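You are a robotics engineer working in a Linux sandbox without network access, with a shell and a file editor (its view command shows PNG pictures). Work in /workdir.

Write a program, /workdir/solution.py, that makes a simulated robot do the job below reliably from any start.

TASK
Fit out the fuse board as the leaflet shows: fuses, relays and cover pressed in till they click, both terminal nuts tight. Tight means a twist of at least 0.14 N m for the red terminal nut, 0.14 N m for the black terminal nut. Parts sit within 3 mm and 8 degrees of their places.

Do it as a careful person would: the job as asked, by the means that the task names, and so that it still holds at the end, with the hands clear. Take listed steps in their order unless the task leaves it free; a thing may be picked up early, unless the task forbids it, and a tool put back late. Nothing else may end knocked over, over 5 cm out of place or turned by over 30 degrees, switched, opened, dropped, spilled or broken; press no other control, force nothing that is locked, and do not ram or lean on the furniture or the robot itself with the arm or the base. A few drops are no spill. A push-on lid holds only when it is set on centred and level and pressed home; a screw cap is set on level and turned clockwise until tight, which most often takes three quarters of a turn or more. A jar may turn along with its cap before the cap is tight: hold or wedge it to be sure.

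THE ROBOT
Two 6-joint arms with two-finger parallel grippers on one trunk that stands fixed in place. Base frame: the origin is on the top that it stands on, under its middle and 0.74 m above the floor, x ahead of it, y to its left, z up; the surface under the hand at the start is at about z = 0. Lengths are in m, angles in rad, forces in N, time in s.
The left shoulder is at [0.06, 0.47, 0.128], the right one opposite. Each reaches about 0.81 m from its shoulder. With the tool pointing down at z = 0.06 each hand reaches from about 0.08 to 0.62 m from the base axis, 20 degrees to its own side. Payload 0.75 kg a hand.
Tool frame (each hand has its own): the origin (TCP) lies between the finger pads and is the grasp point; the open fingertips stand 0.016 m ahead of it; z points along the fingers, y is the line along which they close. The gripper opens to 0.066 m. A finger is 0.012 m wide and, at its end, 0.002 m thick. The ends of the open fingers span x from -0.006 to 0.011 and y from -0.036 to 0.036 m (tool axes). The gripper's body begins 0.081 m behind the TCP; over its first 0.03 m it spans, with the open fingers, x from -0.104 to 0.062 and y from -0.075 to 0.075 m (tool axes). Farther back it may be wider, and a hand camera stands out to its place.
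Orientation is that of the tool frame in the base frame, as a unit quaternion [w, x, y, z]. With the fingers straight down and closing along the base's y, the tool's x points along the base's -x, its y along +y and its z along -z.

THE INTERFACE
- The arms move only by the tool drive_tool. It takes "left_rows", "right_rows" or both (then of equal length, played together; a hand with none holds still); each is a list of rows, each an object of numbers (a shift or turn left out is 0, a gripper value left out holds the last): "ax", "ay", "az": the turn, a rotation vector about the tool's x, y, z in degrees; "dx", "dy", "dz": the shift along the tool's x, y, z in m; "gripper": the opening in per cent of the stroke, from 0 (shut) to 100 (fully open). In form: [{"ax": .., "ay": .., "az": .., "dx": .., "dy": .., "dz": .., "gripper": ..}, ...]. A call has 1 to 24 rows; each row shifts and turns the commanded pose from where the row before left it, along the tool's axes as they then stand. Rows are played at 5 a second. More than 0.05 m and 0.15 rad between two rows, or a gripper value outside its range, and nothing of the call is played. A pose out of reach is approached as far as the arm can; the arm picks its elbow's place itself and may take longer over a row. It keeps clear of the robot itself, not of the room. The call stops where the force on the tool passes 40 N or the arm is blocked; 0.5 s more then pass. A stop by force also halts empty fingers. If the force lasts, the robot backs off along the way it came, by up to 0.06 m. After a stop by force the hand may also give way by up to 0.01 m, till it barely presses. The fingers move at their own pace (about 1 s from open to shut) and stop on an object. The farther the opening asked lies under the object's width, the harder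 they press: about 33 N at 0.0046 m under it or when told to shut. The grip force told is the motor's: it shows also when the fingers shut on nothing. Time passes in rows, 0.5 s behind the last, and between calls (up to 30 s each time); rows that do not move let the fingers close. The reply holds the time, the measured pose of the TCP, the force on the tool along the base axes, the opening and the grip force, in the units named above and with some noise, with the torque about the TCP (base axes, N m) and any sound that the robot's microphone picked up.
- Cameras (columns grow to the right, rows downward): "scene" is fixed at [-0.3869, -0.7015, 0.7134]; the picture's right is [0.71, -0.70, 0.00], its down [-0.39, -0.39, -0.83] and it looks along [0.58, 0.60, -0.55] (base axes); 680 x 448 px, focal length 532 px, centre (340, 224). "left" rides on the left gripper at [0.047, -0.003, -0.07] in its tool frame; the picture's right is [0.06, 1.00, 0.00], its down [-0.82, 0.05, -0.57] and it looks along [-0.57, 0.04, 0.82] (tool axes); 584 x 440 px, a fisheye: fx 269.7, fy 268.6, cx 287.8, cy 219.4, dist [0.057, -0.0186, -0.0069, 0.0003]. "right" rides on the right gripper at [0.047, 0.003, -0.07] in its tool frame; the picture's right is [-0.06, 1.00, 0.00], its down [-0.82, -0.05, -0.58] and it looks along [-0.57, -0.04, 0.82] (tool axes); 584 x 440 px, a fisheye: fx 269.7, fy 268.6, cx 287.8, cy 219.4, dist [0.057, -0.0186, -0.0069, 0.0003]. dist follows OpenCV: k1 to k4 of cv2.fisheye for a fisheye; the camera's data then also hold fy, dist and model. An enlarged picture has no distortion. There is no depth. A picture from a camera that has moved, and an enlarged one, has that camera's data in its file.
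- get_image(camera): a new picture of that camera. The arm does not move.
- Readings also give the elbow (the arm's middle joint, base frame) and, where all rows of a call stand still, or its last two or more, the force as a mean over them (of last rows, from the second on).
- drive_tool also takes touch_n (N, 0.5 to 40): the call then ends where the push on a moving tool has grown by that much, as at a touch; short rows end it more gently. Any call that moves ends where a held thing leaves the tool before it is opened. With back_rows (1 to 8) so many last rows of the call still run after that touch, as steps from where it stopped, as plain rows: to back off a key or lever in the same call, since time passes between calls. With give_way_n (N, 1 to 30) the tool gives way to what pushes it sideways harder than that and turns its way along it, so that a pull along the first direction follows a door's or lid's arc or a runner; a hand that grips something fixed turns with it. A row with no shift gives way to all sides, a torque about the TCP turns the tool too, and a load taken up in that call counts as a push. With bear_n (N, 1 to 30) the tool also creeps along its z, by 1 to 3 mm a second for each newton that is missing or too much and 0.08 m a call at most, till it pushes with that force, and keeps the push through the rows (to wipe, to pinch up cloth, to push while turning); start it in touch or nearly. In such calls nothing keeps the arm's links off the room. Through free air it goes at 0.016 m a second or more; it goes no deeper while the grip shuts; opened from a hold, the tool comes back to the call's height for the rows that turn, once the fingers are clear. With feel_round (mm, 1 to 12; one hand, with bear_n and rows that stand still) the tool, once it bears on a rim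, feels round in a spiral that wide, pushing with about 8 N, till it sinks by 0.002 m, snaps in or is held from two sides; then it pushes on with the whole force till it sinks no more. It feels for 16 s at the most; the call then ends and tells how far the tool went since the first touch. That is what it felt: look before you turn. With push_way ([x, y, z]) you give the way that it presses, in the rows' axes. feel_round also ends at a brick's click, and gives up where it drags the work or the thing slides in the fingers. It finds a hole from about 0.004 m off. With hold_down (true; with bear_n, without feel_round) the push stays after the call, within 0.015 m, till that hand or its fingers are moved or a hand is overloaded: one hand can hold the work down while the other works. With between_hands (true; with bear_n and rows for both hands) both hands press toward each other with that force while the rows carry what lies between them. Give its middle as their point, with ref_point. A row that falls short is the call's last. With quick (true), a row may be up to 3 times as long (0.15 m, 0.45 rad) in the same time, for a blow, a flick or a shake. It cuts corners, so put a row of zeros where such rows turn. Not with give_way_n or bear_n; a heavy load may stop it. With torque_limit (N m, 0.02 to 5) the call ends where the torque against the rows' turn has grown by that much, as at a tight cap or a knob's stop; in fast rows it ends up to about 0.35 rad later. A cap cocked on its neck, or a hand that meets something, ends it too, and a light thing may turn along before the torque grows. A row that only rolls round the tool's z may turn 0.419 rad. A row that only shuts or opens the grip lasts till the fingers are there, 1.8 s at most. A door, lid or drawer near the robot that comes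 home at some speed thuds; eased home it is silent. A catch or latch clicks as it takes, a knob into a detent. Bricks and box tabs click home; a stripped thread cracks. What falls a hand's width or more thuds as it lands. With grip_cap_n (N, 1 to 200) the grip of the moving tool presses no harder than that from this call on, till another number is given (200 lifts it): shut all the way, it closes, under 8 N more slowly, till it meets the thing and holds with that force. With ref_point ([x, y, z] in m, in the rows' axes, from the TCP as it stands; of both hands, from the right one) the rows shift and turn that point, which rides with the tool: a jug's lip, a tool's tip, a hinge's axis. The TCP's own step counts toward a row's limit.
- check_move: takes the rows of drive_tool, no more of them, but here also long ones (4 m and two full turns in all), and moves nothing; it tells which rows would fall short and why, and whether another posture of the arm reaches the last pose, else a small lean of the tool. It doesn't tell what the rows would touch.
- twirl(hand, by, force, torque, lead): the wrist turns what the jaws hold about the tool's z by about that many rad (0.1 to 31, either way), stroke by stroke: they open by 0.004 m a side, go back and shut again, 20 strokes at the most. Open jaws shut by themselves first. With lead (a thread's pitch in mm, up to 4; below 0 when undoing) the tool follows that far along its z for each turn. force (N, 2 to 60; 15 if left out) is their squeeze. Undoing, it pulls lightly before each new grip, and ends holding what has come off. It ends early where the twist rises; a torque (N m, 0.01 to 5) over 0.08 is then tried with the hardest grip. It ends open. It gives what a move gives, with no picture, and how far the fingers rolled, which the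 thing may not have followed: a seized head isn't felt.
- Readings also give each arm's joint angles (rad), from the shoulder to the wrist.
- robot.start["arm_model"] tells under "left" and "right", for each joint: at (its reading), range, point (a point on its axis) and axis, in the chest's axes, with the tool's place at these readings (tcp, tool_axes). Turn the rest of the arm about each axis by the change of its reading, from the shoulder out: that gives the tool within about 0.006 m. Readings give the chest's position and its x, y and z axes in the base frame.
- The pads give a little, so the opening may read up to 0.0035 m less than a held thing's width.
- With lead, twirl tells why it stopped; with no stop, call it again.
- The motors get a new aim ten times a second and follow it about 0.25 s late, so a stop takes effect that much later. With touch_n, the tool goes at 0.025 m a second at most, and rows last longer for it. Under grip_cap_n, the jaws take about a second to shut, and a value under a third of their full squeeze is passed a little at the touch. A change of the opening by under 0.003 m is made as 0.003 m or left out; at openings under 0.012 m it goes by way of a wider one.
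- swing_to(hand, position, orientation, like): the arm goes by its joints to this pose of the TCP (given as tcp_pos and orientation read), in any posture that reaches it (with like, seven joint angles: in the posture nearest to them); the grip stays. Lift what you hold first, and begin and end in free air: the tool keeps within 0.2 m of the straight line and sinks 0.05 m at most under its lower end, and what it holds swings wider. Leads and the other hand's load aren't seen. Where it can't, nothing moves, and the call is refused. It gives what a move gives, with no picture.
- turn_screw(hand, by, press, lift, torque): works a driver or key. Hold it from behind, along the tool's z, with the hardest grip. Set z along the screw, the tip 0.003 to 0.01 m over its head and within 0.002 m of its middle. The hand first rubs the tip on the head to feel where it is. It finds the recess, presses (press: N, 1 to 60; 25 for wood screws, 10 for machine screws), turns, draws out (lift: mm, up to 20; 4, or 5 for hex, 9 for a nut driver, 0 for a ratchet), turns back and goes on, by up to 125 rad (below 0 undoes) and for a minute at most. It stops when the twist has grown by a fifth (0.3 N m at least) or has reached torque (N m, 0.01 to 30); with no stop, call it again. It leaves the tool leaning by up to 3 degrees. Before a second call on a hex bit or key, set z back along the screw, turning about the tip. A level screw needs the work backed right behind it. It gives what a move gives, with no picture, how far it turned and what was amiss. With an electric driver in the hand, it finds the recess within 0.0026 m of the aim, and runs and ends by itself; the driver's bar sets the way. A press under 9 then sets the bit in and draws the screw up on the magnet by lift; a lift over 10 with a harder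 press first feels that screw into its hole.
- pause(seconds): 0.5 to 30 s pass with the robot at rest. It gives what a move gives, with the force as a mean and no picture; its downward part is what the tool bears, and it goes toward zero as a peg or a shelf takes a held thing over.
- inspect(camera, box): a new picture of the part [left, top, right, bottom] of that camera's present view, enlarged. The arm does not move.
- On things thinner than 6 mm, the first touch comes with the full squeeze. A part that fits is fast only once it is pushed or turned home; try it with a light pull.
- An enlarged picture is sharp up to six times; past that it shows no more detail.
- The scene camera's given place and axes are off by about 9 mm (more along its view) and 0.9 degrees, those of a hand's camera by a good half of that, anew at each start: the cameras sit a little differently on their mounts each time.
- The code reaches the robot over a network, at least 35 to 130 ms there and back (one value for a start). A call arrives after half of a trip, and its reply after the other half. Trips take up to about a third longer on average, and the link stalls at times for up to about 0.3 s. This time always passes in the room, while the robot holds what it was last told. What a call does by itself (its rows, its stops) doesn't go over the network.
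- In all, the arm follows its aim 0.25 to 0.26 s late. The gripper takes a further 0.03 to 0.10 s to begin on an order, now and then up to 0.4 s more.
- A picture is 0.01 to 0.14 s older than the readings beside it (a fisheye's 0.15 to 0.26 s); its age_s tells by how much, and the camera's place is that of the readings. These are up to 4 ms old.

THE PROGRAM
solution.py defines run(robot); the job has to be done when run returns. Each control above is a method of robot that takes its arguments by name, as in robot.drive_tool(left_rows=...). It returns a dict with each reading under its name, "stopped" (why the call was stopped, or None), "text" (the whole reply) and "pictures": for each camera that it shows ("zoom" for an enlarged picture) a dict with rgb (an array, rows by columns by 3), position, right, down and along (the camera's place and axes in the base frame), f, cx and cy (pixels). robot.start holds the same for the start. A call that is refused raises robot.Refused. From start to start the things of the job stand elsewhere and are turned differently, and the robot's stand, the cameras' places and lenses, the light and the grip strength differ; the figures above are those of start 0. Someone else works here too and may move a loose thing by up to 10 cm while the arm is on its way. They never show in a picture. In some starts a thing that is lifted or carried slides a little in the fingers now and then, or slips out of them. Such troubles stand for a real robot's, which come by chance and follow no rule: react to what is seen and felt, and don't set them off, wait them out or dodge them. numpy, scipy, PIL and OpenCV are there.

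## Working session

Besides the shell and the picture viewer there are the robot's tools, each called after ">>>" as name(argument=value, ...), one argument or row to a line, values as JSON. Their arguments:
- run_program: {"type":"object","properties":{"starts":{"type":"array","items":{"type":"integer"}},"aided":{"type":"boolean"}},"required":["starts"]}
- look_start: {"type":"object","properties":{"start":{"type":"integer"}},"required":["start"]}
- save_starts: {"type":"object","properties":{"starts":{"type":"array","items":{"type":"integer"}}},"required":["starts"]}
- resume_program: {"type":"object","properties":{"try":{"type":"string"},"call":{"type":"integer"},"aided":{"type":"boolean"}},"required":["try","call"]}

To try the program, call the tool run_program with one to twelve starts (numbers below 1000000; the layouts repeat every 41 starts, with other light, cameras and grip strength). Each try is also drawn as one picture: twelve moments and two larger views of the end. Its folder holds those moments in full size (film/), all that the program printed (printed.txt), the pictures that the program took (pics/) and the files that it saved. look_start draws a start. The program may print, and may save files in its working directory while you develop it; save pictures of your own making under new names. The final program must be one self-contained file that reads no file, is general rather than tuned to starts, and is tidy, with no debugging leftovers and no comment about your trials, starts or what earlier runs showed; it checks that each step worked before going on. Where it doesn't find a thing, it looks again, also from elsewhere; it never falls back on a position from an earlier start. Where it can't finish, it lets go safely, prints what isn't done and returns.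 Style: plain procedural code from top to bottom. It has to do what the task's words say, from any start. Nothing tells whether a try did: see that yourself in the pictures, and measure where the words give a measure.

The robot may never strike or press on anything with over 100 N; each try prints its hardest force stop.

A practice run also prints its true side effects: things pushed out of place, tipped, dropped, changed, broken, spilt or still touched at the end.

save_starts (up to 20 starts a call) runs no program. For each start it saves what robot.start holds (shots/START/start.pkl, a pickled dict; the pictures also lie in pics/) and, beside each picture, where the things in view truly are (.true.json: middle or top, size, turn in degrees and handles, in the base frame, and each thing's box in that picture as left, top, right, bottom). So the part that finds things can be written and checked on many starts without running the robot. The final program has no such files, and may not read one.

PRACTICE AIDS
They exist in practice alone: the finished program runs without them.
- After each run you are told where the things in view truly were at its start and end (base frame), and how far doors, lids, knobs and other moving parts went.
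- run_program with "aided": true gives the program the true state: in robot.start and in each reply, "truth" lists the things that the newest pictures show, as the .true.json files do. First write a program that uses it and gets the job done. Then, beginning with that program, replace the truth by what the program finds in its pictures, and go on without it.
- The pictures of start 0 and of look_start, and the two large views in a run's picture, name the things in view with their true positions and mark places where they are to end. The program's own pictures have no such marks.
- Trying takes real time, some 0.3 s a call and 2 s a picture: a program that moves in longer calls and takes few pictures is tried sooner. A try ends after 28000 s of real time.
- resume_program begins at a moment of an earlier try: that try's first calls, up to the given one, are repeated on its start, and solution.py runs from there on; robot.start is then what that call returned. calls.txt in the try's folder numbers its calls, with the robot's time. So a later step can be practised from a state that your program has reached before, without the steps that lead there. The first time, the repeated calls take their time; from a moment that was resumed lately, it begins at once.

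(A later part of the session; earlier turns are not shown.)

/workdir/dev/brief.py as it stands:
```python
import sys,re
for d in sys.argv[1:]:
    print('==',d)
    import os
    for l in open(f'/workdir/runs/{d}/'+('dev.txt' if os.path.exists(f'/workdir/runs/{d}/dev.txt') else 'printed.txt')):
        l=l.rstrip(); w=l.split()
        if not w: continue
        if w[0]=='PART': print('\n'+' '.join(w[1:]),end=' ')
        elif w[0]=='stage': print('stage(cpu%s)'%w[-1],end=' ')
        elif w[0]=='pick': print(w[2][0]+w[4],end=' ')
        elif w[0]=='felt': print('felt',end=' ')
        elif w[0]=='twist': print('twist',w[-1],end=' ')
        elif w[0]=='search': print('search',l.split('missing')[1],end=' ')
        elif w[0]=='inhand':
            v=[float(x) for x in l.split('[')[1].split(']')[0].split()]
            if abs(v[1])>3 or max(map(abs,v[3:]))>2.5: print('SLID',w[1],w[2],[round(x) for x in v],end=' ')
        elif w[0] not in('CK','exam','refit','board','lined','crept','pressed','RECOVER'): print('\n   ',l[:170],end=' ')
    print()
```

>>> run_program(
  starts=[27,28,30,31,32,33,34,35],
)

```text
start 27: the program ran to its end; ended at 1523 s after 930 calls; force stops 0; side effects: none; picture: runs/040_start27/film.png
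truly, at the start (base frame, m): blue fuse middle [0.399, 0.169, 0.005], turned 108.0 degrees; red fuse middle [0.2, 0.218, 0.005], turned 69.0 degrees; orange fuse middle [0.357, 0.44, 0.005], turned -111.0 degrees; green fuse middle [0.215, 0.409, 0.005], turned -45.0 degrees; yellow fuse middle [0.468, -0.005, 0.005], turned 167.0 degrees; green fuse middle [0.465, 0.211, 0.005], turned 121.0 degrees; yellow fuse middle [0.239, 0.037, 0.005], turned -100.0 degrees; orange fuse middle [0.304, 0.36, 0.011], turned -90.0 degrees; black relay middle [0.226, 0.092, 0.018], turned 113.0 degrees; cream relay middle [0.482, 0.32, 0.018], turned 99.0 degrees; red terminal nut middle [0.188, -0.027, 0.008], turned 27.0 degrees; black terminal nut middle [0.198, -0.138, 0.008], turned 1.0 degrees; fuse cover middle [0.27, -0.289, 0.033], turned -81.0 degrees; leaflet middle [0.615, 0.107, 0.133], turned -91.0 degrees
truly, at the end (base frame, m): blue fuse middle [0.384, 0.106, 0.043], turned -90.0 degrees; red fuse middle [0.384, 0.073, 0.043], turned -90.0 degrees; orange fuse middle [0.384, 0.04, 0.043], turned -90.0 degrees; green fuse middle [0.336, 0.073, 0.043], turned -91.0 degrees; yellow fuse middle [0.336, 0.107, 0.043], turned 90.0 degrees; green fuse middle [0.384, 0.007, 0.043], turned -91.0 degrees; yellow fuse middle [0.336, 0.04, 0.043], turned -90.0 degrees; orange fuse middle [0.336, 0.007, 0.043], turned -90.0 degrees; black relay middle [0.386, -0.04, 0.045], turned -90.0 degrees; cream relay middle [0.334, -0.04, 0.044], turned 89.0 degrees; red terminal nut middle [0.396, -0.11, 0.038], turned -1.0 degrees; black terminal nut middle [0.324, -0.11, 0.038], turned 0.0 degrees; fuse cover middle [0.36, 0.028, 0.053], turned -90.0 degrees
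The fuse board is fitted out.
END t 1523.4 calls 930 pics 137 {'thud': 0, 'pop': 0, 'crack': 0, 'left the tool': 0, 'snap': 11} setbacks 1 MB 269 cpu 135

start 28: the program ran to its end; ended at 1316 s after 726 calls; force stops 0; side effects: none; picture: runs/040_start28/film.png
truly, at the start (base frame, m): blue fuse middle [0.495, -0.027, 0.005], turned 75.0 degrees; red fuse middle [0.463, 0.027, 0.005], turned 128.0 degrees; orange fuse middle [0.184, 0.012, 0.005], turned 110.0 degrees; green fuse middle [0.239, 0.205, 0.005], turned 105.0 degrees; yellow fuse middle [0.19, 0.072, 0.005], turned -162.0 degrees; green fuse middle [0.424, 0.279, 0.009], turned 180.0 degrees; yellow fuse middle [0.501, 0.185, 0.005], turned -17.0 degrees; orange fuse middle [0.386, 0.427, 0.005], turned -42.0 degrees; black relay middle [0.155, 0.338, 0.018], turned -140.0 degrees; cream relay middle [0.268, 0.385, 0.018], turned -91.0 degrees; red terminal nut middle [0.183, -0.093, 0.008], turned -81.0 degrees; black terminal nut middle [0.211, -0.347, 0.008], turned -154.0 degrees; fuse cover middle [0.41, -0.303, 0.033], turned -136.0 degrees; leaflet middle [0.65, 0.122, 0.133], turned -88.0 degrees
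truly, at the end (base frame, m): blue fuse middle [0.384, 0.106, 0.043], turned 90.0 degrees; red fuse middle [0.384, 0.073, 0.043], turned -90.0 degrees; orange fuse middle [0.384, 0.04, 0.043], turned 90.0 degrees; green fuse middle [0.336, 0.073, 0.043], turned 89.0 degrees; yellow fuse middle [0.336, 0.106, 0.043], turned -90.0 degrees; green fuse middle [0.384, 0.007, 0.043], turned -90.0 degrees; yellow fuse middle [0.336, 0.04, 0.043], turned -90.0 degrees; orange fuse middle [0.336, 0.007, 0.043], turned -90.0 degrees; black relay middle [0.386, -0.04, 0.044], turned 89.0 degrees; cream relay middle [0.334, -0.04, 0.044], turned 90.0 degrees; red terminal nut middle [0.396, -0.11, 0.038], turned -127.0 degrees; black terminal nut middle [0.324, -0.11, 0.038], turned -65.0 degrees; fuse cover middle [0.36, 0.028, 0.053], turned 90.0 degrees
The fuse board is fitted out.
END t 1315.9 calls 726 pics 119 {'thud': 0, 'pop': 0, 'crack': 0, 'left the tool': 0, 'snap': 11} setbacks 0 MB 268 cpu 99

start 30: the program ran to its end; ended at 1664 s after 1402 calls; force stops 0; side effects: none; picture: runs/040_start30/film.png
truly, at the start (base frame, m): blue fuse middle [0.396, 0.341, 0.005], turned -177.0 degrees; red fuse middle [0.24, 0.382, 0.005], turned -31.0 degrees; orange fuse middle [0.141, -0.038, 0.005], turned 155.0 degrees; green fuse middle [0.299, 0.148, 0.008], turned 94.0 degrees; yellow fuse middle [0.071, -0.046, 0.005], turned 0.0 degrees; green fuse middle [0.029, 0.201, 0.005], turned 168.0 degrees; yellow fuse middle [0.379, 0.059, 0.005], turned 13.0 degrees; orange fuse middle [0.155, 0.188, 0.005], turned -165.0 degrees; black relay middle [0.404, 0.209, 0.018], turned 89.0 degrees; cream relay middle [0.143, -0.112, 0.018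], turned -121.0 degrees; red terminal nut middle [0.2, -0.458, 0.008], turned 49.0 degrees; black terminal nut middle [0.108, 0.069, 0.008], turned -77.0 degrees; fuse cover middle [0.326, -0.321, 0.033], turned 103.0 degrees; leaflet middle [0.538, 0.018, 0.133], turned -92.0 degrees
truly, at the end (base frame, m): blue fuse middle [0.284, 0.056, 0.044], turned -90.0 degrees; red fuse middle [0.284, 0.023, 0.043], turned -90.0 degrees; orange fuse middle [0.284, -0.01, 0.043], turned 90.0 degrees; green fuse middle [0.284, -0.043, 0.043], turned -91.0 degrees; yellow fuse middle [0.236, -0.01, 0.043], turned 90.0 degrees; green fuse middle [0.236, 0.023, 0.043], turned 90.0 degrees; yellow fuse middle [0.236, 0.056, 0.043], turned -91.0 degrees; orange fuse middle [0.236, -0.043, 0.043], turned -90.0 degrees; black relay middle [0.286, -0.091, 0.044], turned 90.0 degrees; cream relay middle [0.234, -0.09, 0.045], turned -89.0 degrees; red terminal nut middle [0.296, -0.16, 0.038], turned -22.0 degrees; black terminal nut middle [0.224, -0.16, 0.038], turned 138.0 degrees; fuse cover middle [0.26, -0.022, 0.053], turned 90.0 degrees
The fuse board is fitted out.
END t 1663.7 calls 1402 pics 153 {'thud': 0, 'pop': 0, 'crack': 0, 'left the tool': 0, 'snap': 11} setbacks 0 MB 247 cpu 221

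start 31: the program ran to its end; ended at 1674 s after 1192 calls; force stops 0; side effects: none; picture: runs/040_start31/film.png
truly, at the start (base frame, m): blue fuse middle [0.099, 0.287, 0.005], turned -32.0 degrees; red fuse middle [0.376, 0.164, 0.009], turned -180.0 degrees; orange fuse middle [0.23, -0.056, 0.005], turned 131.0 degrees; green fuse middle [0.425, 0.298, 0.008], turned -180.0 degrees; yellow fuse middle [0.404, 0.36, 0.011], turned -90.0 degrees; green fuse middle [0.233, 0.05, 0.005], turned 78.0 degrees; yellow fuse middle [0.195, 0.415, 0.005], turned 34.0 degrees; orange fuse middle [0.05, 0.108, 0.005], turned -115.0 degrees; black relay middle [0.465, 0.024, 0.018], turned 148.0 degrees; cream relay middle [0.163, 0.013, 0.018], turned -152.0 degrees; red terminal nut middle [0.45, -0.188, 0.008], turned 100.0 degrees; black terminal nut middle [0.079, -0.233, 0.008], turned -112.0 degrees; fuse cover middle [0.462, -0.314, 0.033], turned -18.0 degrees
truly, at the end (base frame, m): blue fuse middle [0.384, 0.106, 0.043], turned -90.0 degrees; red fuse middle [0.384, 0.073, 0.043], turned -90.0 degrees; orange fuse middle [0.384, 0.04, 0.043], turned 90.0 degrees; green fuse middle [0.336, 0.073, 0.043], turned -90.0 degrees; yellow fuse middle [0.336, 0.04, 0.043], turned -90.0 degrees; green fuse middle [0.384, 0.007, 0.043], turned 90.0 degrees; yellow fuse middle [0.336, 0.106, 0.043], turned -90.0 degrees; orange fuse middle [0.336, 0.007, 0.043], turned -89.0 degrees; black relay middle [0.386, -0.04, 0.044], turned 92.0 degrees; cream relay middle [0.334, -0.04, 0.045], turned -92.0 degrees; red terminal nut middle [0.396, -0.11, 0.038], turned 101.0 degrees; black terminal nut middle [0.324, -0.11, 0.038], turned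 -141.0 degrees; fuse cover middle [0.36, 0.028, 0.053], turned -90.0 degrees
The fuse board is fitted out.
END t 1674.4 calls 1192 pics 165 {'thud': 0, 'pop': 0, 'crack': 0, 'left the tool': 0, 'snap': 11} setbacks 2 MB 287 cpu 164

start 32: the program ran to its end; ended at 1590 s after 895 calls; force stops 0; side effects: none; picture: runs/040_start32/film.png
truly, at the start (base frame, m): blue fuse middle [0.448, 0.208, 0.005], turned -141.0 degrees; red fuse middle [0.328, 0.136, 0.017], turned 52.0 degrees; orange fuse middle [0.191, -0.096, 0.005], turned 149.0 degrees; green fuse middle [0.105, 0.206, 0.005], turned 67.0 degrees; yellow fuse middle [0.179, 0.006, 0.005], turned -24.0 degrees; green fuse middle [0.251, 0.109, 0.005], turned -160.0 degrees; yellow fuse middle [0.382, 0.138, 0.005], turned 102.0 degrees; orange fuse middle [0.188, 0.259, 0.005], turned -53.0 degrees; black relay middle [0.193, 0.103, 0.018], turned -157.0 degrees; cream relay middle [0.465, 0.343, 0.018], turned -18.0 degrees; red terminal nut middle [0.332, -0.235, 0.008], turned 143.0 degrees; black terminal nut middle [0.393, -0.26, 0.008], turned 69.0 degrees; fuse cover middle [0.302, -0.392, 0.033], turned -8.0 degrees; leaflet middle [0.533, -0.099, 0.133], turned -89.0 degrees
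truly, at the end (base frame, m): blue fuse middle [0.334, 0.056, 0.043], turned -90.0 degrees; red fuse middle [0.334, 0.023, 0.043], turned 90.0 degrees; orange fuse middle [0.334, -0.01, 0.043], turned 90.0 degrees; green fuse middle [0.334, -0.043, 0.043], turned -90.0 degrees; yellow fuse middle [0.286, -0.01, 0.043], turned 91.0 degrees; green fuse middle [0.286, 0.023, 0.043], turned 90.0 degrees; yellow fuse middle [0.286, 0.056, 0.043], turned -90.0 degrees; orange fuse middle [0.286, -0.043, 0.043], turned -90.0 degrees; black relay middle [0.336, -0.09, 0.045], turned -90.0 degrees; cream relay middle [0.284, -0.09, 0.045], turned 89.0 degrees; red terminal nut middle [0.346, -0.16, 0.038], turned -103.0 degrees; black terminal nut middle [0.274, -0.16, 0.038], turned -29.0 degrees; fuse cover middle [0.31, -0.022, 0.053], turned 90.0 degrees
The fuse board is fitted out.
END t 1590.3 calls 895 pics 135 {'thud': 0, 'pop': 0, 'crack': 0, 'left the tool': 0, 'snap': 11} setbacks 0 MB 252 cpu 176

start 33: the program ran to its end; ended at 1469 s after 829 calls; force stops 0; side effects: none; picture: runs/040_start33/film.png
truly, at the start (base frame, m): blue fuse middle [0.412, 0.203, 0.005], turned 146.0 degrees; red fuse middle [0.158, 0.127, 0.005], turned 55.0 degrees; orange fuse middle [0.409, 0.133, 0.005], turned 7.0 degrees; green fuse middle [0.238, 0.379, 0.005], turned 95.0 degrees; yellow fuse middle [0.405, 0.03, 0.005], turned -155.0 degrees; green fuse middle [0.068, -0.073, 0.005], turned -8.0 degrees; yellow fuse middle [0.423, 0.272, 0.005], turned 136.0 degrees; orange fuse middle [0.331, 0.126, 0.005], turned 110.0 degrees; black relay middle [0.289, 0.357, 0.018], turned -139.0 degrees; cream relay middle [0.206, -0.023,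 0.018], turned -59.0 degrees; red terminal nut middle [0.36, -0.234, 0.008], turned -11.0 degrees; black terminal nut middle [0.11, -0.274, 0.008], turned -57.0 degrees; fuse cover middle [0.26, -0.341, 0.033], turned -176.0 degrees; leaflet middle [0.569, 0.005, 0.133], turned -94.0 degrees
truly, at the end (base frame, m): blue fuse middle [0.334, 0.056, 0.043], turned -91.0 degrees; red fuse middle [0.334, 0.023, 0.043], turned -91.0 degrees; orange fuse middle [0.334, -0.01, 0.043], turned -90.0 degrees; green fuse middle [0.286, 0.023, 0.043], turned 91.0 degrees; yellow fuse middle [0.286, -0.01, 0.043], turned -90.0 degrees; green fuse middle [0.334, -0.043, 0.043], turned 90.0 degrees; yellow fuse middle [0.286, 0.056, 0.043], turned -91.0 degrees; orange fuse middle [0.286, -0.043, 0.043], turned -91.0 degrees; black relay middle [0.336, -0.09, 0.044], turned -90.0 degrees; cream relay middle [0.284, -0.09, 0.045], turned -89.0 degrees; red terminal nut middle [0.346, -0.16, 0.038], turned 165.0 degrees; black terminal nut middle [0.274, -0.16, 0.038], turned -86.0 degrees; fuse cover middle [0.31, -0.022, 0.053], turned -90.0 degrees
The fuse board is fitted out.
END t 1469.2 calls 829 pics 128 {'thud': 0, 'pop': 0, 'crack': 0, 'left the tool': 0, 'snap': 11} setbacks 0 MB 270 cpu 142

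start 34: the program ran to its end; ended at 1584 s after 878 calls; force stops 0; side effects: none; picture: runs/040_start34/film.png
truly, at the start (base frame, m): blue fuse middle [0.344, 0.316, 0.005], turned -150.0 degrees; red fuse middle [0.473, 0.108, 0.005], turned 49.0 degrees; orange fuse middle [0.267, -0.024, 0.005], turned 26.0 degrees; green fuse middle [0.413, 0.064, 0.005], turned -19.0 degrees; yellow fuse middle [0.12, 0.036, 0.005], turned 166.0 degrees; green fuse middle [0.16, -0.179, 0.005], turned 118.0 degrees; yellow fuse middle [0.18, -0.086, 0.005], turned 45.0 degrees; orange fuse middle [0.463, -0.014, 0.005], turned -60.0 degrees; black relay middle [0.289, 0.321, 0.018], turned 177.0 degrees; cream relay middle [0.185, 0.243, 0.018], turned -43.0 degrees; red terminal nut middle [0.213, -0.234, 0.008], turned -114.0 degrees; black terminal nut middle [0.356, -0.473, 0.008], turned 77.0 degrees; fuse cover middle [0.323, -0.354, 0.033], turned 15.0 degrees; leaflet middle [0.618, -0.07, 0.133], turned -89.0 degrees
truly, at the end (base frame, m): blue fuse middle [0.384, 0.006, 0.043], turned -89.0 degrees; red fuse middle [0.384, -0.027, 0.043], turned -90.0 degrees; orange fuse middle [0.336, -0.093, 0.043], turned 91.0 degrees; green fuse middle [0.384, -0.093, 0.043], turned -90.0 degrees; yellow fuse middle [0.336, 0.006, 0.043], turned -90.0 degrees; green fuse middle [0.336, -0.027, 0.043], turned 90.0 degrees; yellow fuse middle [0.336, -0.06, 0.043], turned 90.0 degrees; orange fuse middle [0.384, -0.06, 0.043], turned -90.0 degrees; black relay middle [0.386, -0.14, 0.044], turned -90.0 degrees; cream relay middle [0.334, -0.14, 0.045], turned 89.0 degrees; red terminal nut middle [0.396, -0.21, 0.038], turned -166.0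 degrees; black terminal nut middle [0.324, -0.21, 0.038], turned 108.0 degrees; fuse cover middle [0.36, -0.072, 0.053], turned 90.0 degrees
The fuse board is fitted out.
END t 1583.5 calls 878 pics 144 {'thud': 0, 'pop': 0, 'crack': 0, 'left the tool': 0, 'snap': 11} setbacks 2 MB 258 cpu 119

start 35: the program ran to its end; ended at 1643 s after 1100 calls; force stops 0; side effects: none; picture: runs/040_start35/film.png
truly, at the start (base frame, m): blue fuse middle [0.538, 0.322, 0.005], turned -158.0 degrees; red fuse middle [0.239, 0.339, 0.005], turned 73.0 degrees; orange fuse middle [0.159, 0.304, 0.005], turned -29.0 degrees; green fuse middle [0.453, 0.247, 0.005], turned 150.0 degrees; yellow fuse middle [0.418, 0.178, 0.005], turned -138.0 degrees; green fuse middle [0.211, 0.067, 0.005], turned -71.0 degrees; yellow fuse middle [0.214, 0.186, 0.005], turned -96.0 degrees; orange fuse middle [0.335, 0.361, 0.011], turned -90.0 degrees; black relay middle [0.294, 0.419, 0.018], turned 64.0 degrees; cream relay middle [0.426, 0.319, 0.018], turned -14.0 degrees; red terminal nut middle [0.126, -0.359, 0.008], turned 156.0 degrees; black terminal nut middle [0.223, 0.123, 0.008], turned -126.0 degrees; fuse cover middle [0.338, -0.297, 0.033], turned -58.0 degrees; leaflet middle [0.627, 0.066, 0.133], turned -88.0 degrees
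truly, at the end (base frame, m): blue fuse middle [0.384, 0.106, 0.043], turned -90.0 degrees; red fuse middle [0.384, 0.073, 0.043], turned -90.0 degrees; orange fuse middle [0.384, 0.04, 0.043], turned -90.0 degrees; green fuse middle [0.384, 0.007, 0.044], turned -90.0 degrees; yellow fuse middle [0.336, 0.106, 0.043], turned -90.0 degrees; green fuse middle [0.336, 0.073, 0.043], turned 90.0 degrees; yellow fuse middle [0.336, 0.04, 0.043], turned -90.0 degrees; orange fuse middle [0.336, 0.007, 0.043], turned -90.0 degrees; black relay middle [0.386, -0.04, 0.044], turned 88.0 degrees; cream relay middle [0.334, -0.04, 0.044], turned 89.0 degrees; red terminal nut middle [0.396, -0.11, 0.038], turned -82.0 degrees; black terminal nut middle [0.324, -0.11, 0.038], turned -154.0 degrees; fuse cover middle [0.36, 0.028, 0.053], turned -90.0 degrees
The fuse board is fitted out.
END t 1643.2 calls 1100 pics 145 {'thud': 0, 'pop': 0, 'crack': 0, 'left the tool': 0, 'snap': 11} setbacks 1 MB 335 cpu 233
```

```bash
cd /workdir/dev; cp -r ../src /tmp/src_040; python3 brief.py 040_start{27,28,30,31,32,33,34,35}
```

```text
== 040_start27
search  [] 
0 blue fuse 26@70 stage(cpu6) l3.6 l5.4 
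1 red fuse 90@174 l5.7 
    TIPS 131@236 True 
2 orange fuse 131@236 l5.7 
3 green fuse 156@276 stage(cpu4) l3.8 l6.4 felt 
4 yellow fuse 225@368 stage(cpu6) r6.1 
    Setback with the yellow fuse: something is in the fingers' way. 
4 yellow fuse 240@404 stage(cpu4) r10.2 SLID 259@447 1.0 [0, -2, 0, -1, 0, -4] r5.9 felt 
    TIPS 322@552 True 
5 green fuse 322@552 stage(cpu3) l3.8 l6.3 
    TIPS 435@647 True 
6 yellow fuse 435@647 stage(cpu7) l3.6 stage(cpu7) l3.3 l5.8 
    TIPS 529@794 True 
7 orange fuse 529@794 stage(cpu5) l4.4 l5.8 
    TIPS 656@896 True 
8 cream relay 656@896 l2.6 felt 
9 black relay 683@948 l4.3 SLID 704@990 0.76 [1, 0, 0, 0, 1, -3] felt 
10 black terminal nut 715@1014 r2.2 felt twist True 
11 red terminal nut 804@1236 r2.1 twist True 
12 clear cover 898@1478 r3.3 
    The fuse board is fitted out. 
    END t 1523.4 calls 930 pics 137 {'thud': 0, 'pop': 0, 'crack': 0, 'left the tool': 0, 'snap': 11} setbacks 1 MB 269 cpu 135 
== 040_start28
search  [] 
0 blue fuse 25@64 r6.1 
    TIPS 61@144 True 
1 red fuse 61@144 stage(cpu6) l4.0 l6.0 
    TIPS 116@233 True 
2 orange fuse 116@233 r5.7 
    TIPS 159@302 True 
3 green fuse 159@302 stage(cpu5) l3.8 l5.1 felt 
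    TIPS 227@420 True 
4 yellow fuse 227@420 l6.1 
    TIPS 262@478 True 
5 green fuse 262@478 r7.4 SLID 280@509 0.6 [0, 2, 0, -3, 0, 0] SLID 283@517 1.0 [1, 0, 0, 1, 0, 4] 
    TIPS 305@550 True 
6 yellow fuse 305@550 stage(cpu4) l3.3 l5.5 
    TIPS 361@640 True 
7 orange fuse 361@640 stage(cpu5) l3.5 l5.7 
8 cream relay 437@714 l3.1 felt 
9 black relay 468@763 l3.7 felt 
10 black terminal nut 493@807 r2.7 twist True 
11 red terminal nut 595@1059 r2.3 twist True 
12 clear cover 681@1254 r3.1 
    The fuse board is fitted out. 
    END t 1315.9 calls 726 pics 119 {'thud': 0, 'pop': 0, 'crack': 0, 'left the tool': 0, 'snap': 11} setbacks 0 MB 268 cpu 99 
== 040_start30
search  [] 
0 blue fuse 33@93 stage(cpu4) l3.3 l5.9 
1 red fuse 117@174 stage(cpu4) l3.6 l5.9 
2 orange fuse 209@256 stage(cpu22) r3.6 stage(cpu9) r3.5 stage(cpu6) r3.1 r5.8 
    TIPS 397@452 True 
3 green fuse 397@452 stage(cpu8) l3.4 l5.8 
    TIPS 471@566 True 
4 yellow fuse 471@566 stage(cpu9) l3.4 l6.5 
    TIPS 545@679 True 
5 green fuse 545@679 stage(cpu6) l7.3 stage(cpu13) l3.4 r7.4 SLID 865@803 0.76 [0, 0, 0, 2, 0, -4] 
    TIPS 889@844 True 
6 yellow fuse 889@844 stage(cpu11) r3.9 r6.5 
    TIPS 959@948 True 
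7 orange fuse 959@948 l6.4 
    TIPS 998@1011 True 
8 cream relay 998@1011 r1.7 felt 
9 black relay 1023@1056 l3.1 felt 
10 black terminal nut 1054@1109 r2.6 twist True 
11 red terminal nut 1145@1346 stage(cpu8) r3.0 r2.2 twist True 
12 clear cover 1370@1621 r2.4 SLID 1388@1644 0.97 [0, 0, 0, 3, 0, 0] 
    The fuse board is fitted out. 
    END t 1663.7 calls 1402 pics 153 {'thud': 0, 'pop': 0, 'crack': 0, 'left the tool': 0, 'snap': 11} setbacks 0 MB 247 cpu 221 
== 040_start31
search  [] 
0 blue fuse 28@72 stage(cpu4) l3.8 l5.4 
    TIPS 167@188 True 
1 red fuse 167@188 stage(cpu6) l6.6 l5.6 
    TIPS 235@292 True 
2 orange fuse 235@292 stage(cpu9) r3.2 r5.3 felt 
    Setback with the orange fuse: it has shifted too far in the fingers. 
2 orange fuse 294@398 stage(cpu5) r3.3 r5.5 SLID 342@458 1.0 [0, 0, -1, 2, 0, 3] felt 
    Setback with the orange fuse: it has shifted too far in the fingers. 
2 orange fuse 365@497 stage(cpu5) r3.2 r5.3 felt 
3 green fuse 437@589 stage(cpu10) l3.3 r5.2 felt 
4 yellow fuse 491@687 stage(cpu5) l7.8 stage(cpu4) l3.6 l6.0 
5 green fuse 721@820 stage(cpu5) l4.8 l5.8 
    TIPS 797@923 True 
6 yellow fuse 797@923 stage(cpu4) l3.5 l5.8 
7 orange fuse 873@996 stage(cpu6) l3.9 l5.7 
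    TIPS 942@1102 True 
8 cream relay 942@1102 r1.9 felt 
9 black relay 964@1150 l3.1 felt 
10 black terminal nut 988@1201 r2.5 twist True 
11 red terminal nut 1077@1409 r2.1 felt twist True 
12 clear cover 1163@1630 r3.1 
    The fuse board is fitted out. 
    END t 1674.4 calls 1192 pics 165 {'thud': 0, 'pop': 0, 'crack': 0, 'left the tool': 0, 'snap': 11} setbacks 2 MB 287 cpu 164 
== 040_start32
search  [] 
0 blue fuse 29@83 l6.1 
    TIPS 69@156 True 
1 red fuse 69@156 stage(cpu15) l12.0 l5.3 
2 orange fuse 115@244 stage(cpu11) r3.2 r5.4 
3 green fuse 173@331 stage(cpu6) l3.4 l5.6 
    TIPS 306@446 True 
4 yellow fuse 306@446 stage(cpu4) l3.3 l6.2 
    TIPS 366@546 True 
5 green fuse 366@546 stage(cpu9) l7.3 stage(cpu7) r3.7 r6.6 SLID 435@676 0.96 [0, 0, 0, -1, 0, -3] 
    TIPS 459@717 True 
6 yellow fuse 459@717 stage(cpu26) l3.3 r5.9 SLID 494@799 1.0 [0, 0, 0, -1, 0, -5] 
    TIPS 515@835 True 
7 orange fuse 515@835 stage(cpu3) l3.5 l6.8 
    TIPS 623@941 True 
8 cream relay 623@941 l3.1 felt 
9 black relay 648@992 r2.6 felt 
10 black terminal nut 671@1046 r2.1 twist True 
11 red terminal nut 771@1301 r2.1 twist True 
12 clear cover 860@1539 r2.7 SLID 879@1568 0.9 [0, 0, 0, 3, 0, 0] 
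    The fuse board is fitted out. 
    END t 1590.3 calls 895 pics 135 {'thud': 0, 'pop': 0, 'crack': 0, 'left the tool': 0, 'snap': 11} setbacks 0 MB 252 cpu 176 
== 040_start33
search  [] 
0 blue fuse 32@82 stage(cpu6) l3.3 l5.6 
    TIPS 93@191 True 
1 red fuse 93@191 l6.1 
    TIPS 133@250 True 
2 orange fuse 133@250 l8.6 
    TIPS 174@318 True 
3 green fuse 174@318 stage(cpu17) r3.3 r5.7 
    TIPS 245@426 True 
4 yellow fuse 245@426 stage(cpu3) l3.3 l5.8 
    TIPS 309@528 True 
5 green fuse 309@528 stage(cpu7) l4.1 r5.9 felt 
    TIPS 426@643 True 
6 yellow fuse 426@643 stage(cpu13) l3.8 l6.0 
    TIPS 486@751 True 
7 orange fuse 486@751 stage(cpu5) l3.3 l6.0 
    TIPS 545@852 True 
8 cream relay 545@852 r1.7 felt 
9 black relay 573@910 l3.4 SLID 595@939 0.62 [0, 0, 0, -1, 0, 3] felt 
10 black terminal nut 603@960 r2.6 twist True 
11 red terminal nut 693@1176 r2.1 felt twist True 
12 clear cover 798@1425 r2.7 
    The fuse board is fitted out. 
    END t 1469.2 calls 829 pics 128 {'thud': 0, 'pop': 0, 'crack': 0, 'left the tool': 0, 'snap': 11} setbacks 0 MB 270 cpu 142 
== 040_start34
search  [] 
0 blue fuse 29@82 l5.6 
    TIPS 71@150 True 
1 red fuse 71@150 stage(cpu3) l3.6 l5.3 
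    TIPS 134@253 True 
2 orange fuse 134@253 stage(cpu3) l5.8 l5.9 
    TIPS 196@364 True 
3 green fuse 196@364 l7.5 
    TIPS 239@437 True 
4 yellow fuse 239@437 l5.8 SLID 258@480 1.0 [0, 2, 0, -3, 0, 0] felt felt 
    Setback with the yellow fuse: it does not go in. SLID 288@544 1.0 [0, 0, 0, -2, 0, -4] 
4 yellow fuse 292@551 stage(cpu10) l3.3 l5.4 
5 green fuse 339@637 r8.3 
    TIPS 378@702 True 
6 yellow fuse 378@702 r5.9 
    TIPS 418@759 True 
7 orange fuse 418@759 r5.4 felt 
    Setback with the orange fuse: it has shifted too far in the fingers. 
7 orange fuse 452@836 stage(cpu7) r3.5 l5.6 felt SLID 501@947 1.0 [0, 0, 0, 0, 0, -3] 
    TIPS 521@978 True 
8 cream relay 521@978 l3.7 felt 
9 black relay 545@1026 search  [] stage(cpu3) l1.7 r1.8 felt 
10 black terminal nut 660@1120 r2.2 twist True 
11 red terminal nut 754@1333 r2.3 twist True 
12 clear cover 847@1540 r2.5 SLID 861@1559 0.88 [0, 0, 0, 3, 0, 0] SLID 864@1564 0.97 [0, -1, 0, -3, 0, 0] 
    The fuse board is fitted out. 
    END t 1583.5 calls 878 pics 144 {'thud': 0, 'pop': 0, 'crack': 0, 'left the tool': 0, 'snap': 11} setbacks 2 MB 258 cpu 119 
== 040_start35
search  [] 
0 blue fuse 63@200 stage(cpu7) l5.7 l5.3 
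    TIPS 125@316 True 
1 red fuse 125@316 l8.3 
2 orange fuse 153@357 stage(cpu4) l3.6 l5.8 
    TIPS 289@453 True 
3 green fuse 289@453 stage(cpu5) l3.3 l5.6 felt 
    TIPS 353@560 False 
    Setback with the green fuse: it does not click in. 
3 green fuse 353@560 
    TIPS 373@598 True 
4 yellow fuse 373@598 l8.1 
5 green fuse 401@644 stage(cpu7) l3.4 SLID 416@677 0.87 [0, 0, 0, 3, 0, -1] r5.5 
    TIPS 460@753 True 
6 yellow fuse 460@753 l6.3 
    TIPS 505@820 True 
7 orange fuse 505@820 stage(cpu12) l4.7 l6.1 
    TIPS 655@938 True 
8 cream relay 655@938 l2.6 felt 
9 black relay 678@982 l3.4 felt 
10 black terminal nut 705@1031 stage(cpu6) l2.1 SLID 755@1064 0.58 [0, 0, 0, 2, 1, 3] r2.3 twist True 
11 red terminal nut 849@1294 stage(cpu17) r7.1 r2.6 twist True 
12 clear cover 1073@1598 r3.2 SLID 1087@1623 0.59 [0, -1, 0, -3, 0, 0] 
    The fuse board is fitted out. 
    END t 1643.2 calls 1100 pics 145 {'thud': 0, 'pop': 0, 'crack': 0, 'left the tool': 0, 'snap': 11} setbacks 1 MB 335 cpu 233 
```

View /workdir/runs/040_start31/film.png

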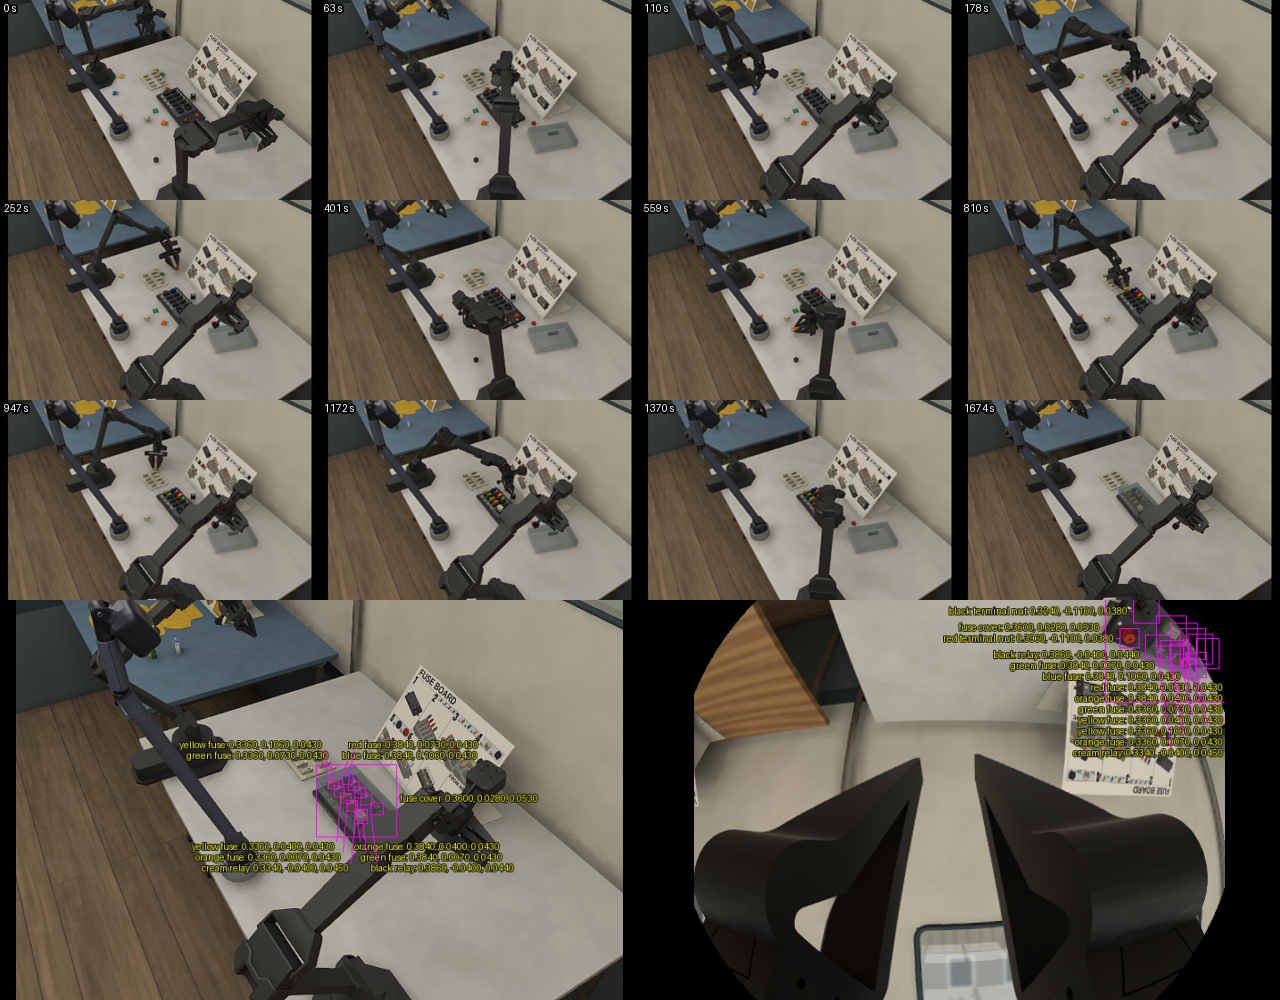

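```bash
cd /workdir/runs; sed -n '/PART 2 orange fuse 235/,/PART 3/p' 040_start31/dev.txt; echo; sed -n '/PART 4 yellow fuse 239/,/PART 5/p' 040_start34/dev.txt;  sed -n '/PART 7 orange fuse 418/,/PART 8/p' 040_start34/dev.txt
```

```text
PART 2 orange fuse 235@292
  exam 240@304 (array([223.63, -51.34,   4.5 ]), 'zaxis', array([-0.67,  0.74,  0.  ]), 'sure', 0.11, 'flat', True)
  stage [-127.29    0.    127.29  200.   -100.      4.5 ] cpu 9
  pick 246@304 right cost 3.2 [  0.    80.01   0.   -14.34   0.    -1.01] 0.041
    inhand 257@332 0.74 [ 0.17  0.04  0.14 -0.65  0.12 -0.69]
    refit [-0.05  0.11 -0.02  0.12 -1.44 -0.77] w 0.0278
    inhand 259@335 0.82 [ 0.12 -0.01  0.03  0.4  -0.04  0.3 ]
  exam 267@345 (array([200.5, -98.1,   4.5]), 'zaxis', array([-1.,  0., -0.]), 'sure', 0.13, 'flat', True)
  pick 267@345 right cost 5.3 [  -0.   -144.01   -0.     14.44    0.      9.66] 0.041
    inhand 276@363 1.0 [-0.07 -0.   -0.12  0.59  0.22  1.31]
    refit [ 0.67 -0.01  0.03 -0.02 -1.48 -1.51] w 0.0278
    inhand 278@369 1.0 [ 0.02 -0.   -0.03  0.07 -0.17  0.62]
    inhand 280@370 1.0 [-0.01 -0.   -0.    0.07  0.05  0.21]
    board [-0.73  1.42  1.33]
    lined 281@372 [-0.22 -0.07  0.04 -0.36 -0.59 14.73] 2 
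    crept 282@374 [-0.01  0.86  0.   -1.78 -0.14 12.42] 2 
    felt 283@380 [ 0.77  1.77  0.24 -0.59  0.21  5.84] 2 stopped in row 2 (right hand): it sank and bears again, or i
    pressed 286@384 [ 0.95  2.06  0.03 -0.53 -0.1   4.23] 2 
    inhand 287@384 0.96 [-0.11 -0.   -0.44 -0.53  0.05 -0.27]
Setback with the orange fuse: it has shifted too far in the fingers.
  RECOVER 287@384
    inhand 290@391 0.96 [-0.01  0.   -0.07 -0.05  0.   -0.4 ]
CK 294 
PART 2 orange fuse 294@398
  exam 298@404 (array([200.05, -97.56,   4.5 ]), 'zaxis', array([-1.,  0., -0.]), 'sure', 0.13, 'flat', True)
  stage [  90.74  -52.39   90.74  175.   -100.      4.5 ] cpu 5
  pick 307@404 right cost 3.3 [ -0.   -90.01  -0.    13.3    0.    -4.5 ] 0.041
    inhand 319@425 1.0 [-0.18 -0.01 -0.04  0.92  0.1   0.02]
    refit [-0.44  0.02  0.01 -1.2  -0.81 -0.86] w 0.0278
    inhand 321@430 0.9 [-0.08 -0.43  0.28  0.43  0.06  0.25]
  exam 329@442 (array([175.8 , -97.82,   4.5 ]), 'zaxis', array([ 0.5 , -0.87, -0.  ]), 'sure', 0.12, 'flat', True)
  pick 332@442 right cost 5.5 [  -0.   -144.01   -0.     14.44    0.      9.66] 0.041
    inhand 342@458 1.0 [-0.25  0.   -0.79  1.7   0.2   2.84]
    refit [ 0.43 -0.02  0.03 -1.37  0.44 -3.94] w 0.0278
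    inhand 346@467 1.0 [ 0.12 -0.    0.36 -0.25 -0.14  0.31]
    inhand 348@468 1.0 [ 0.03 -0.    0.09  0.    0.   -0.  ]
    board [-0.73  1.27  1.14]
    lined 350@471 [-0.14 -0.14  0.31  0.2  -0.05 15.2 ] 2 
    crept 351@473 [-0.02  0.19  0.21  0.26  0.67 11.46] 2 
    felt 352@477 [ 0.5   1.44  0.69 -0.58  0.43  6.17] 2 stopped in row 2 (right hand): it sank and bears again, or i
    pressed 355@481 [ 0.49  1.59  0.71 -0.89  0.27  4.19] 2 
    inhand 356@481 0.96 [-0.04 -0.   -0.15 -0.43  0.05  0.07]
Setback with the orange fuse: it has shifted too far in the fingers.
  RECOVER 356@481
    inhand 361@491 0.88 [-0.08 -0.   -0.15  0.2   0.06 -0.43]
CK 365 
PART 2 orange fuse 365@497
  exam 369@503 (array([177.35, -94.59,   4.5 ]), 'zaxis', array([ 0.5 , -0.87, -0.  ]), 'sure', 0.14, 'flat', True)
  stage [ 110.41  -29.58  110.41  150.   -100.      4.5 ] cpu 5
  pick 390@503 right cost 3.2 [ -0.   -90.01  -0.    13.3    0.    -4.5 ] 0.041
    inhand 398@522 0.93 [-0.42 -0.02 -0.05  0.87  0.15  1.8 ]
    refit [-0.87 -0.01 -0.02 -0.38 -0.23  2.21] w 0.0278
    inhand 400@524 0.95 [-0.13 -0.01  0.11 -0.37 -0.04 -0.27]
  exam 409@539 (array([150.34, -98.42,   4.5 ]), 'zaxis', array([ 0.87, -0.5 , -0.  ]), 'sure', 0.13, 'flat', True)
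  pick 409@539 right cost 5.3 [  -0.   -144.01   -0.     14.44    0.      9.66] 0.041
    inhand 421@559 0.88 [ 0.04 -0.    0.06  1.37  0.1   1.86]
    refit [ 0.27 -0.02 -0.02 -1.05 -0.22 -3.51] w 0.0278
    inhand 424@567 1.0 [-0.07 -0.   -0.32  0.03 -0.04  1.21]
    inhand 426@569 1.0 [-0.01 -0.   -0.05  0.02 -0.    0.01]
    board [-0.01  1.78  1.18]
    lined 430@574 [-0.43  0.   -0.19 -0.63  0.32 16.65] 2 
    crept 431@576 [ 0.07  0.51 -0.14 -0.59  0.87 11.87] 2 
    felt 432@582 [ 0.93  2.65 -0.57  0.68 -0.56  5.33] 2 stopped in row 2 (right hand): it sank and bears again, or i
    pressed 435@586 [ 0.93  2.56 -0.81  0.89 -0.71  0.63] 3 
CK 437 
PART 3 green fuse 437@589

PART 4 yellow fuse 239@437
  exam 244@452 (array([128.18,  37.81,   4.5 ]), 'zaxis', array([ 0.97, -0.24, -0.  ]), 'sure', 0.11, 'flat', True)
  pick 244@452 left cost 5.8 [  -0.   -144.01   -0.     14.44    0.      9.66] 0.041
    inhand 255@471 1.0 [ 0.01 -0.    0.2   0.22  0.17  1.71]
    refit [ 0.76 -0.    0.14 -0.33  0.35 -1.91] w 0.0279
    inhand 258@480 1.0 [-0.18  2.11 -0.2  -3.02 -0.04 -0.18]
    inhand 260@482 1.0 [ 0.02 -0.    0.13  0.03  0.02  0.09]
    board [-0.12  0.61  0.08]
    lined 261@484 [-0.13  0.23 -0.08  0.08  0.24 16.19] 4 
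    crept 262@486 [-0.08  0.23  0.06  0.09 -0.55  9.22] 4 
    pressed 265@490 [-0.1   0.15  0.22  0.9  -0.56  1.83] 4 
    inhand 266@490 1.0 [ 0.01 -0.    0.05  0.28 -0.06  0.16]
    crept 267@493 [ 0.07 -0.44  0.6   2.35 -0.66 24.97] 4 
    inhand 268@493 1.0 [-0.06  0.   -0.11 -0.01  0.11 -0.16]
    inhand 270@494 1.0 [ 0.    0.    0.05 -0.02 -0.02 -0.12]
    board [0.05 0.51 0.11]
    lined 273@498 [-0.3   0.11 -0.05 -0.25  0.49 14.72] 4 
    crept 274@500 [-0.12  0.77  0.57 -2.06 -0.8  12.6 ] 4 
    felt 275@503 [-0.39  0.8   0.21 -5.37  2.73  0.87] 4 stopped in row 2 (left hand): it sank and bears again, or is
    crept 276@506 [-0.25  0.44  0.21 -4.72  3.47 24.4 ] 4 
    inhand 277@506 1.0 [-0.03  0.   -0.19  0.2  -0.07  0.58]
    inhand 279@508 1.0 [ 0.02  0.    0.06 -0.   -0.01 -0.03]
    board [-0.05  0.46  0.13]
    lined 280@509 [ 0.05 -0.04  0.06  0.03 -0.38 14.4 ] 4 
    crept 281@511 [-0.45  0.95  0.12 -2.12 -0.7  12.88] 4 
    felt 283@531 [-0.7   2.66  0.43 -7.76 -0.13 -2.31] 4 stopped in row 2 (left hand): the force on the tool changed 
    crept 284@534 [-0.59  2.22  0.61 -6.81  0.15 23.29] 4 
Setback with the yellow fuse: it does not go in.
  RECOVER 284@534
    inhand 288@544 1.0 [ 0.08  0.    0.3  -2.4  -0.02 -4.35]
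CK 292 
PART 4 yellow fuse 292@551
  exam 296@558 (array([126.34,  37.38,   4.5 ]), 'zaxis', array([ 0.97, -0.24, -0.  ]), 'sure', 0.15, 'flat', True)
  stage [-90.74 -52.39 -90.74 150.     0.     4.5 ] cpu 10
  pick 296@558 left cost 3.3 [  -0.   -100.01   -0.     14.34    0.      1.01] 0.041
    inhand 305@583 0.94 [-0.07 -0.   -0.06  0.56  0.06  0.88]
    refit [ 0.55 -0.05 -0.04 -1.12  0.51 -0.1 ] w 0.0279
    inhand 307@587 0.89 [ 0.07  0.05  0.11 -0.   -0.05  0.02]
  exam 315@600 (array([149.5 ,  -0.23,   4.5 ]), 'zaxis', array([0.5 , 0.87, 0.  ]), 'sure', 0.11, 'flat', True)
  pick 315@600 left cost 5.4 [171.2   -0.    55.63 -14.44   0.     9.66] 0.041
    inhand 326@617 1.0 [-0.08  0.    0.3  -0.34  0.04  1.46]
    refit [-0.04  0.01  0.03  0.71 -0.07 -1.57] w 0.0279
    inhand 329@625 1.0 [ 0.01  0.    0.09  0.14 -0.18  0.88]
    inhand 331@627 1.0 [-0.01  0.    0.03 -0.03  0.03  0.14]
    board [ 0.11  0.76 -0.1 ]
    lined 333@629 [ 0.01 -0.4   0.23  0.01  0.07 14.82] 4 
    crept 334@631 [ 0.03 -0.23  0.14  0.69  0.4   7.2 ] 4 
    pressed 337@634 [ 0.1  -0.05 -0.1   1.57  0.21  1.18] 5 
CK 339 
PART 5 green fuse 339@637
PART 7 orange fuse 418@759
  exam 423@771 (array([264.45, -23.11,   4.5 ]), 'zaxis', array([-0.91, -0.41, -0.  ]), 'sure', 0.1, 'flat', True)
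  pick 423@771 right cost 5.4 [  -0.   -144.01   -0.     14.44    0.      9.66] 0.041
    inhand 433@789 1.0 [-0.02  0.   -0.03  0.74  0.01  0.11]
    refit [ 0.42 -0.02  0.06 -1.05 -0.84  0.36] w 0.0279
    inhand 436@796 1.0 [ 0.02 -0.    0.03 -0.1  -0.1   0.3 ]
    inhand 438@798 1.0 [ 0.01 -0.    0.05  0.01  0.01  0.05]
    board [-0.7   0.95  0.93]
    lined 439@799 [-0.19 -0.23  0.03  0.93  0.04 15.23] 7 
    crept 440@801 [ 0.56  0.61  0.31 -1.89  1.53 10.88] 7 
    felt 442@819 [ 1.8   2.63 -0.85 -4.34 -0.78  5.14] 7 stopped in row 2 (right hand): the force on the tool changed
    crept 443@821 [ 1.7   2.48 -1.19 -3.96 -0.51 25.48] 7 
    inhand 444@821 0.96 [ 0.08 -0.    0.43 -0.63  0.05  0.91]
Setback with the orange fuse: it has shifted too far in the fingers.
  RECOVER 444@821
    inhand 448@830 1.0 [-0.01 -0.   -0.01  0.01  0.11 -0.61]
CK 452 
PART 7 orange fuse 452@836
  exam 458@850 (array([265.13, -20.52,   4.5 ]), 'zaxis', array([-0.93, -0.37, -0.  ]), 'sure', 0.09, 'flat', False)
  stage [-90.74 -52.39 -90.74 200.   -25.     4.5 ] cpu 7
  pick 458@850 right cost 3.5 [-127.29    0.    127.29   13.3    -0.      6.  ] 0.041
    inhand 468@876 0.98 [-0.    1.27  0.16 -0.11 -0.04  2.  ]
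    refit [ 1.18 -0.   -0.03  0.24  0.43 -0.54] w 0.0279
    inhand 470@881 1.0 [-0.02 -0.02 -0.07 -0.26 -0.05  0.04]
  exam 479@900 (array([200.8 , -23.97,   4.5 ]), 'zaxis', array([0.5 , 0.87, 0.  ]), 'sure', 0.15, 'flat', True)
  pick 479@900 left cost 5.6 [171.2   -0.    55.63 -14.4    0.    12.16] 0.041
    inhand 490@917 1.0 [ 0.04  0.   -0.1  -0.37 -0.02  1.19]
    refit [ 0.39  0.01 -0.06  0.3  -0.6  -1.76] w 0.0279
    inhand 493@925 1.0 [ 0.01  0.    0.14  0.14 -0.13  0.87]
    inhand 495@927 1.0 [ 0.    0.    0.03  0.05  0.04 -0.14]
    board [-0.14  0.52  0.03]
    lined 497@930 [ 0.02 -0.13  0.08  0.05  0.25 15.33] 7 
    crept 498@931 [ 0.05 -0.31 -0.01  0.59  0.7  10.37] 7 
    felt 499@944 [ 0.91 -2.07 -0.26  4.01  0.63  3.22] 7 stopped in row 2 (left hand): it sank and bears again, or is
    crept 500@947 [ 0.76 -1.56 -0.27  2.51  0.85 23.58] 7 
    inhand 501@947 1.0 [-0.    0.    0.1  -0.06  0.03 -2.7 ]
    inhand 503@949 1.0 [ 0.04  0.   -0.08 -0.03 -0.02  0.08]
    board [0.46 0.15 0.21]
    lined 504@950 [ 0.05 -0.11 -0.17 -0.24 -0.13 14.74] 7 
    crept 505@952 [ 0.03 -0.39  0.16  0.42  0.19  9.72] 7 
    pressed 508@956 [-0.07 -0.9   0.46  0.93  0.48  4.94] 7 
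    inhand 509@956 0.96 [-0.01  0.    0.16 -0.08 -0.    0.17]
TIPS 521@978 True
CK 521 
PART 8 cream relay 521@978
```

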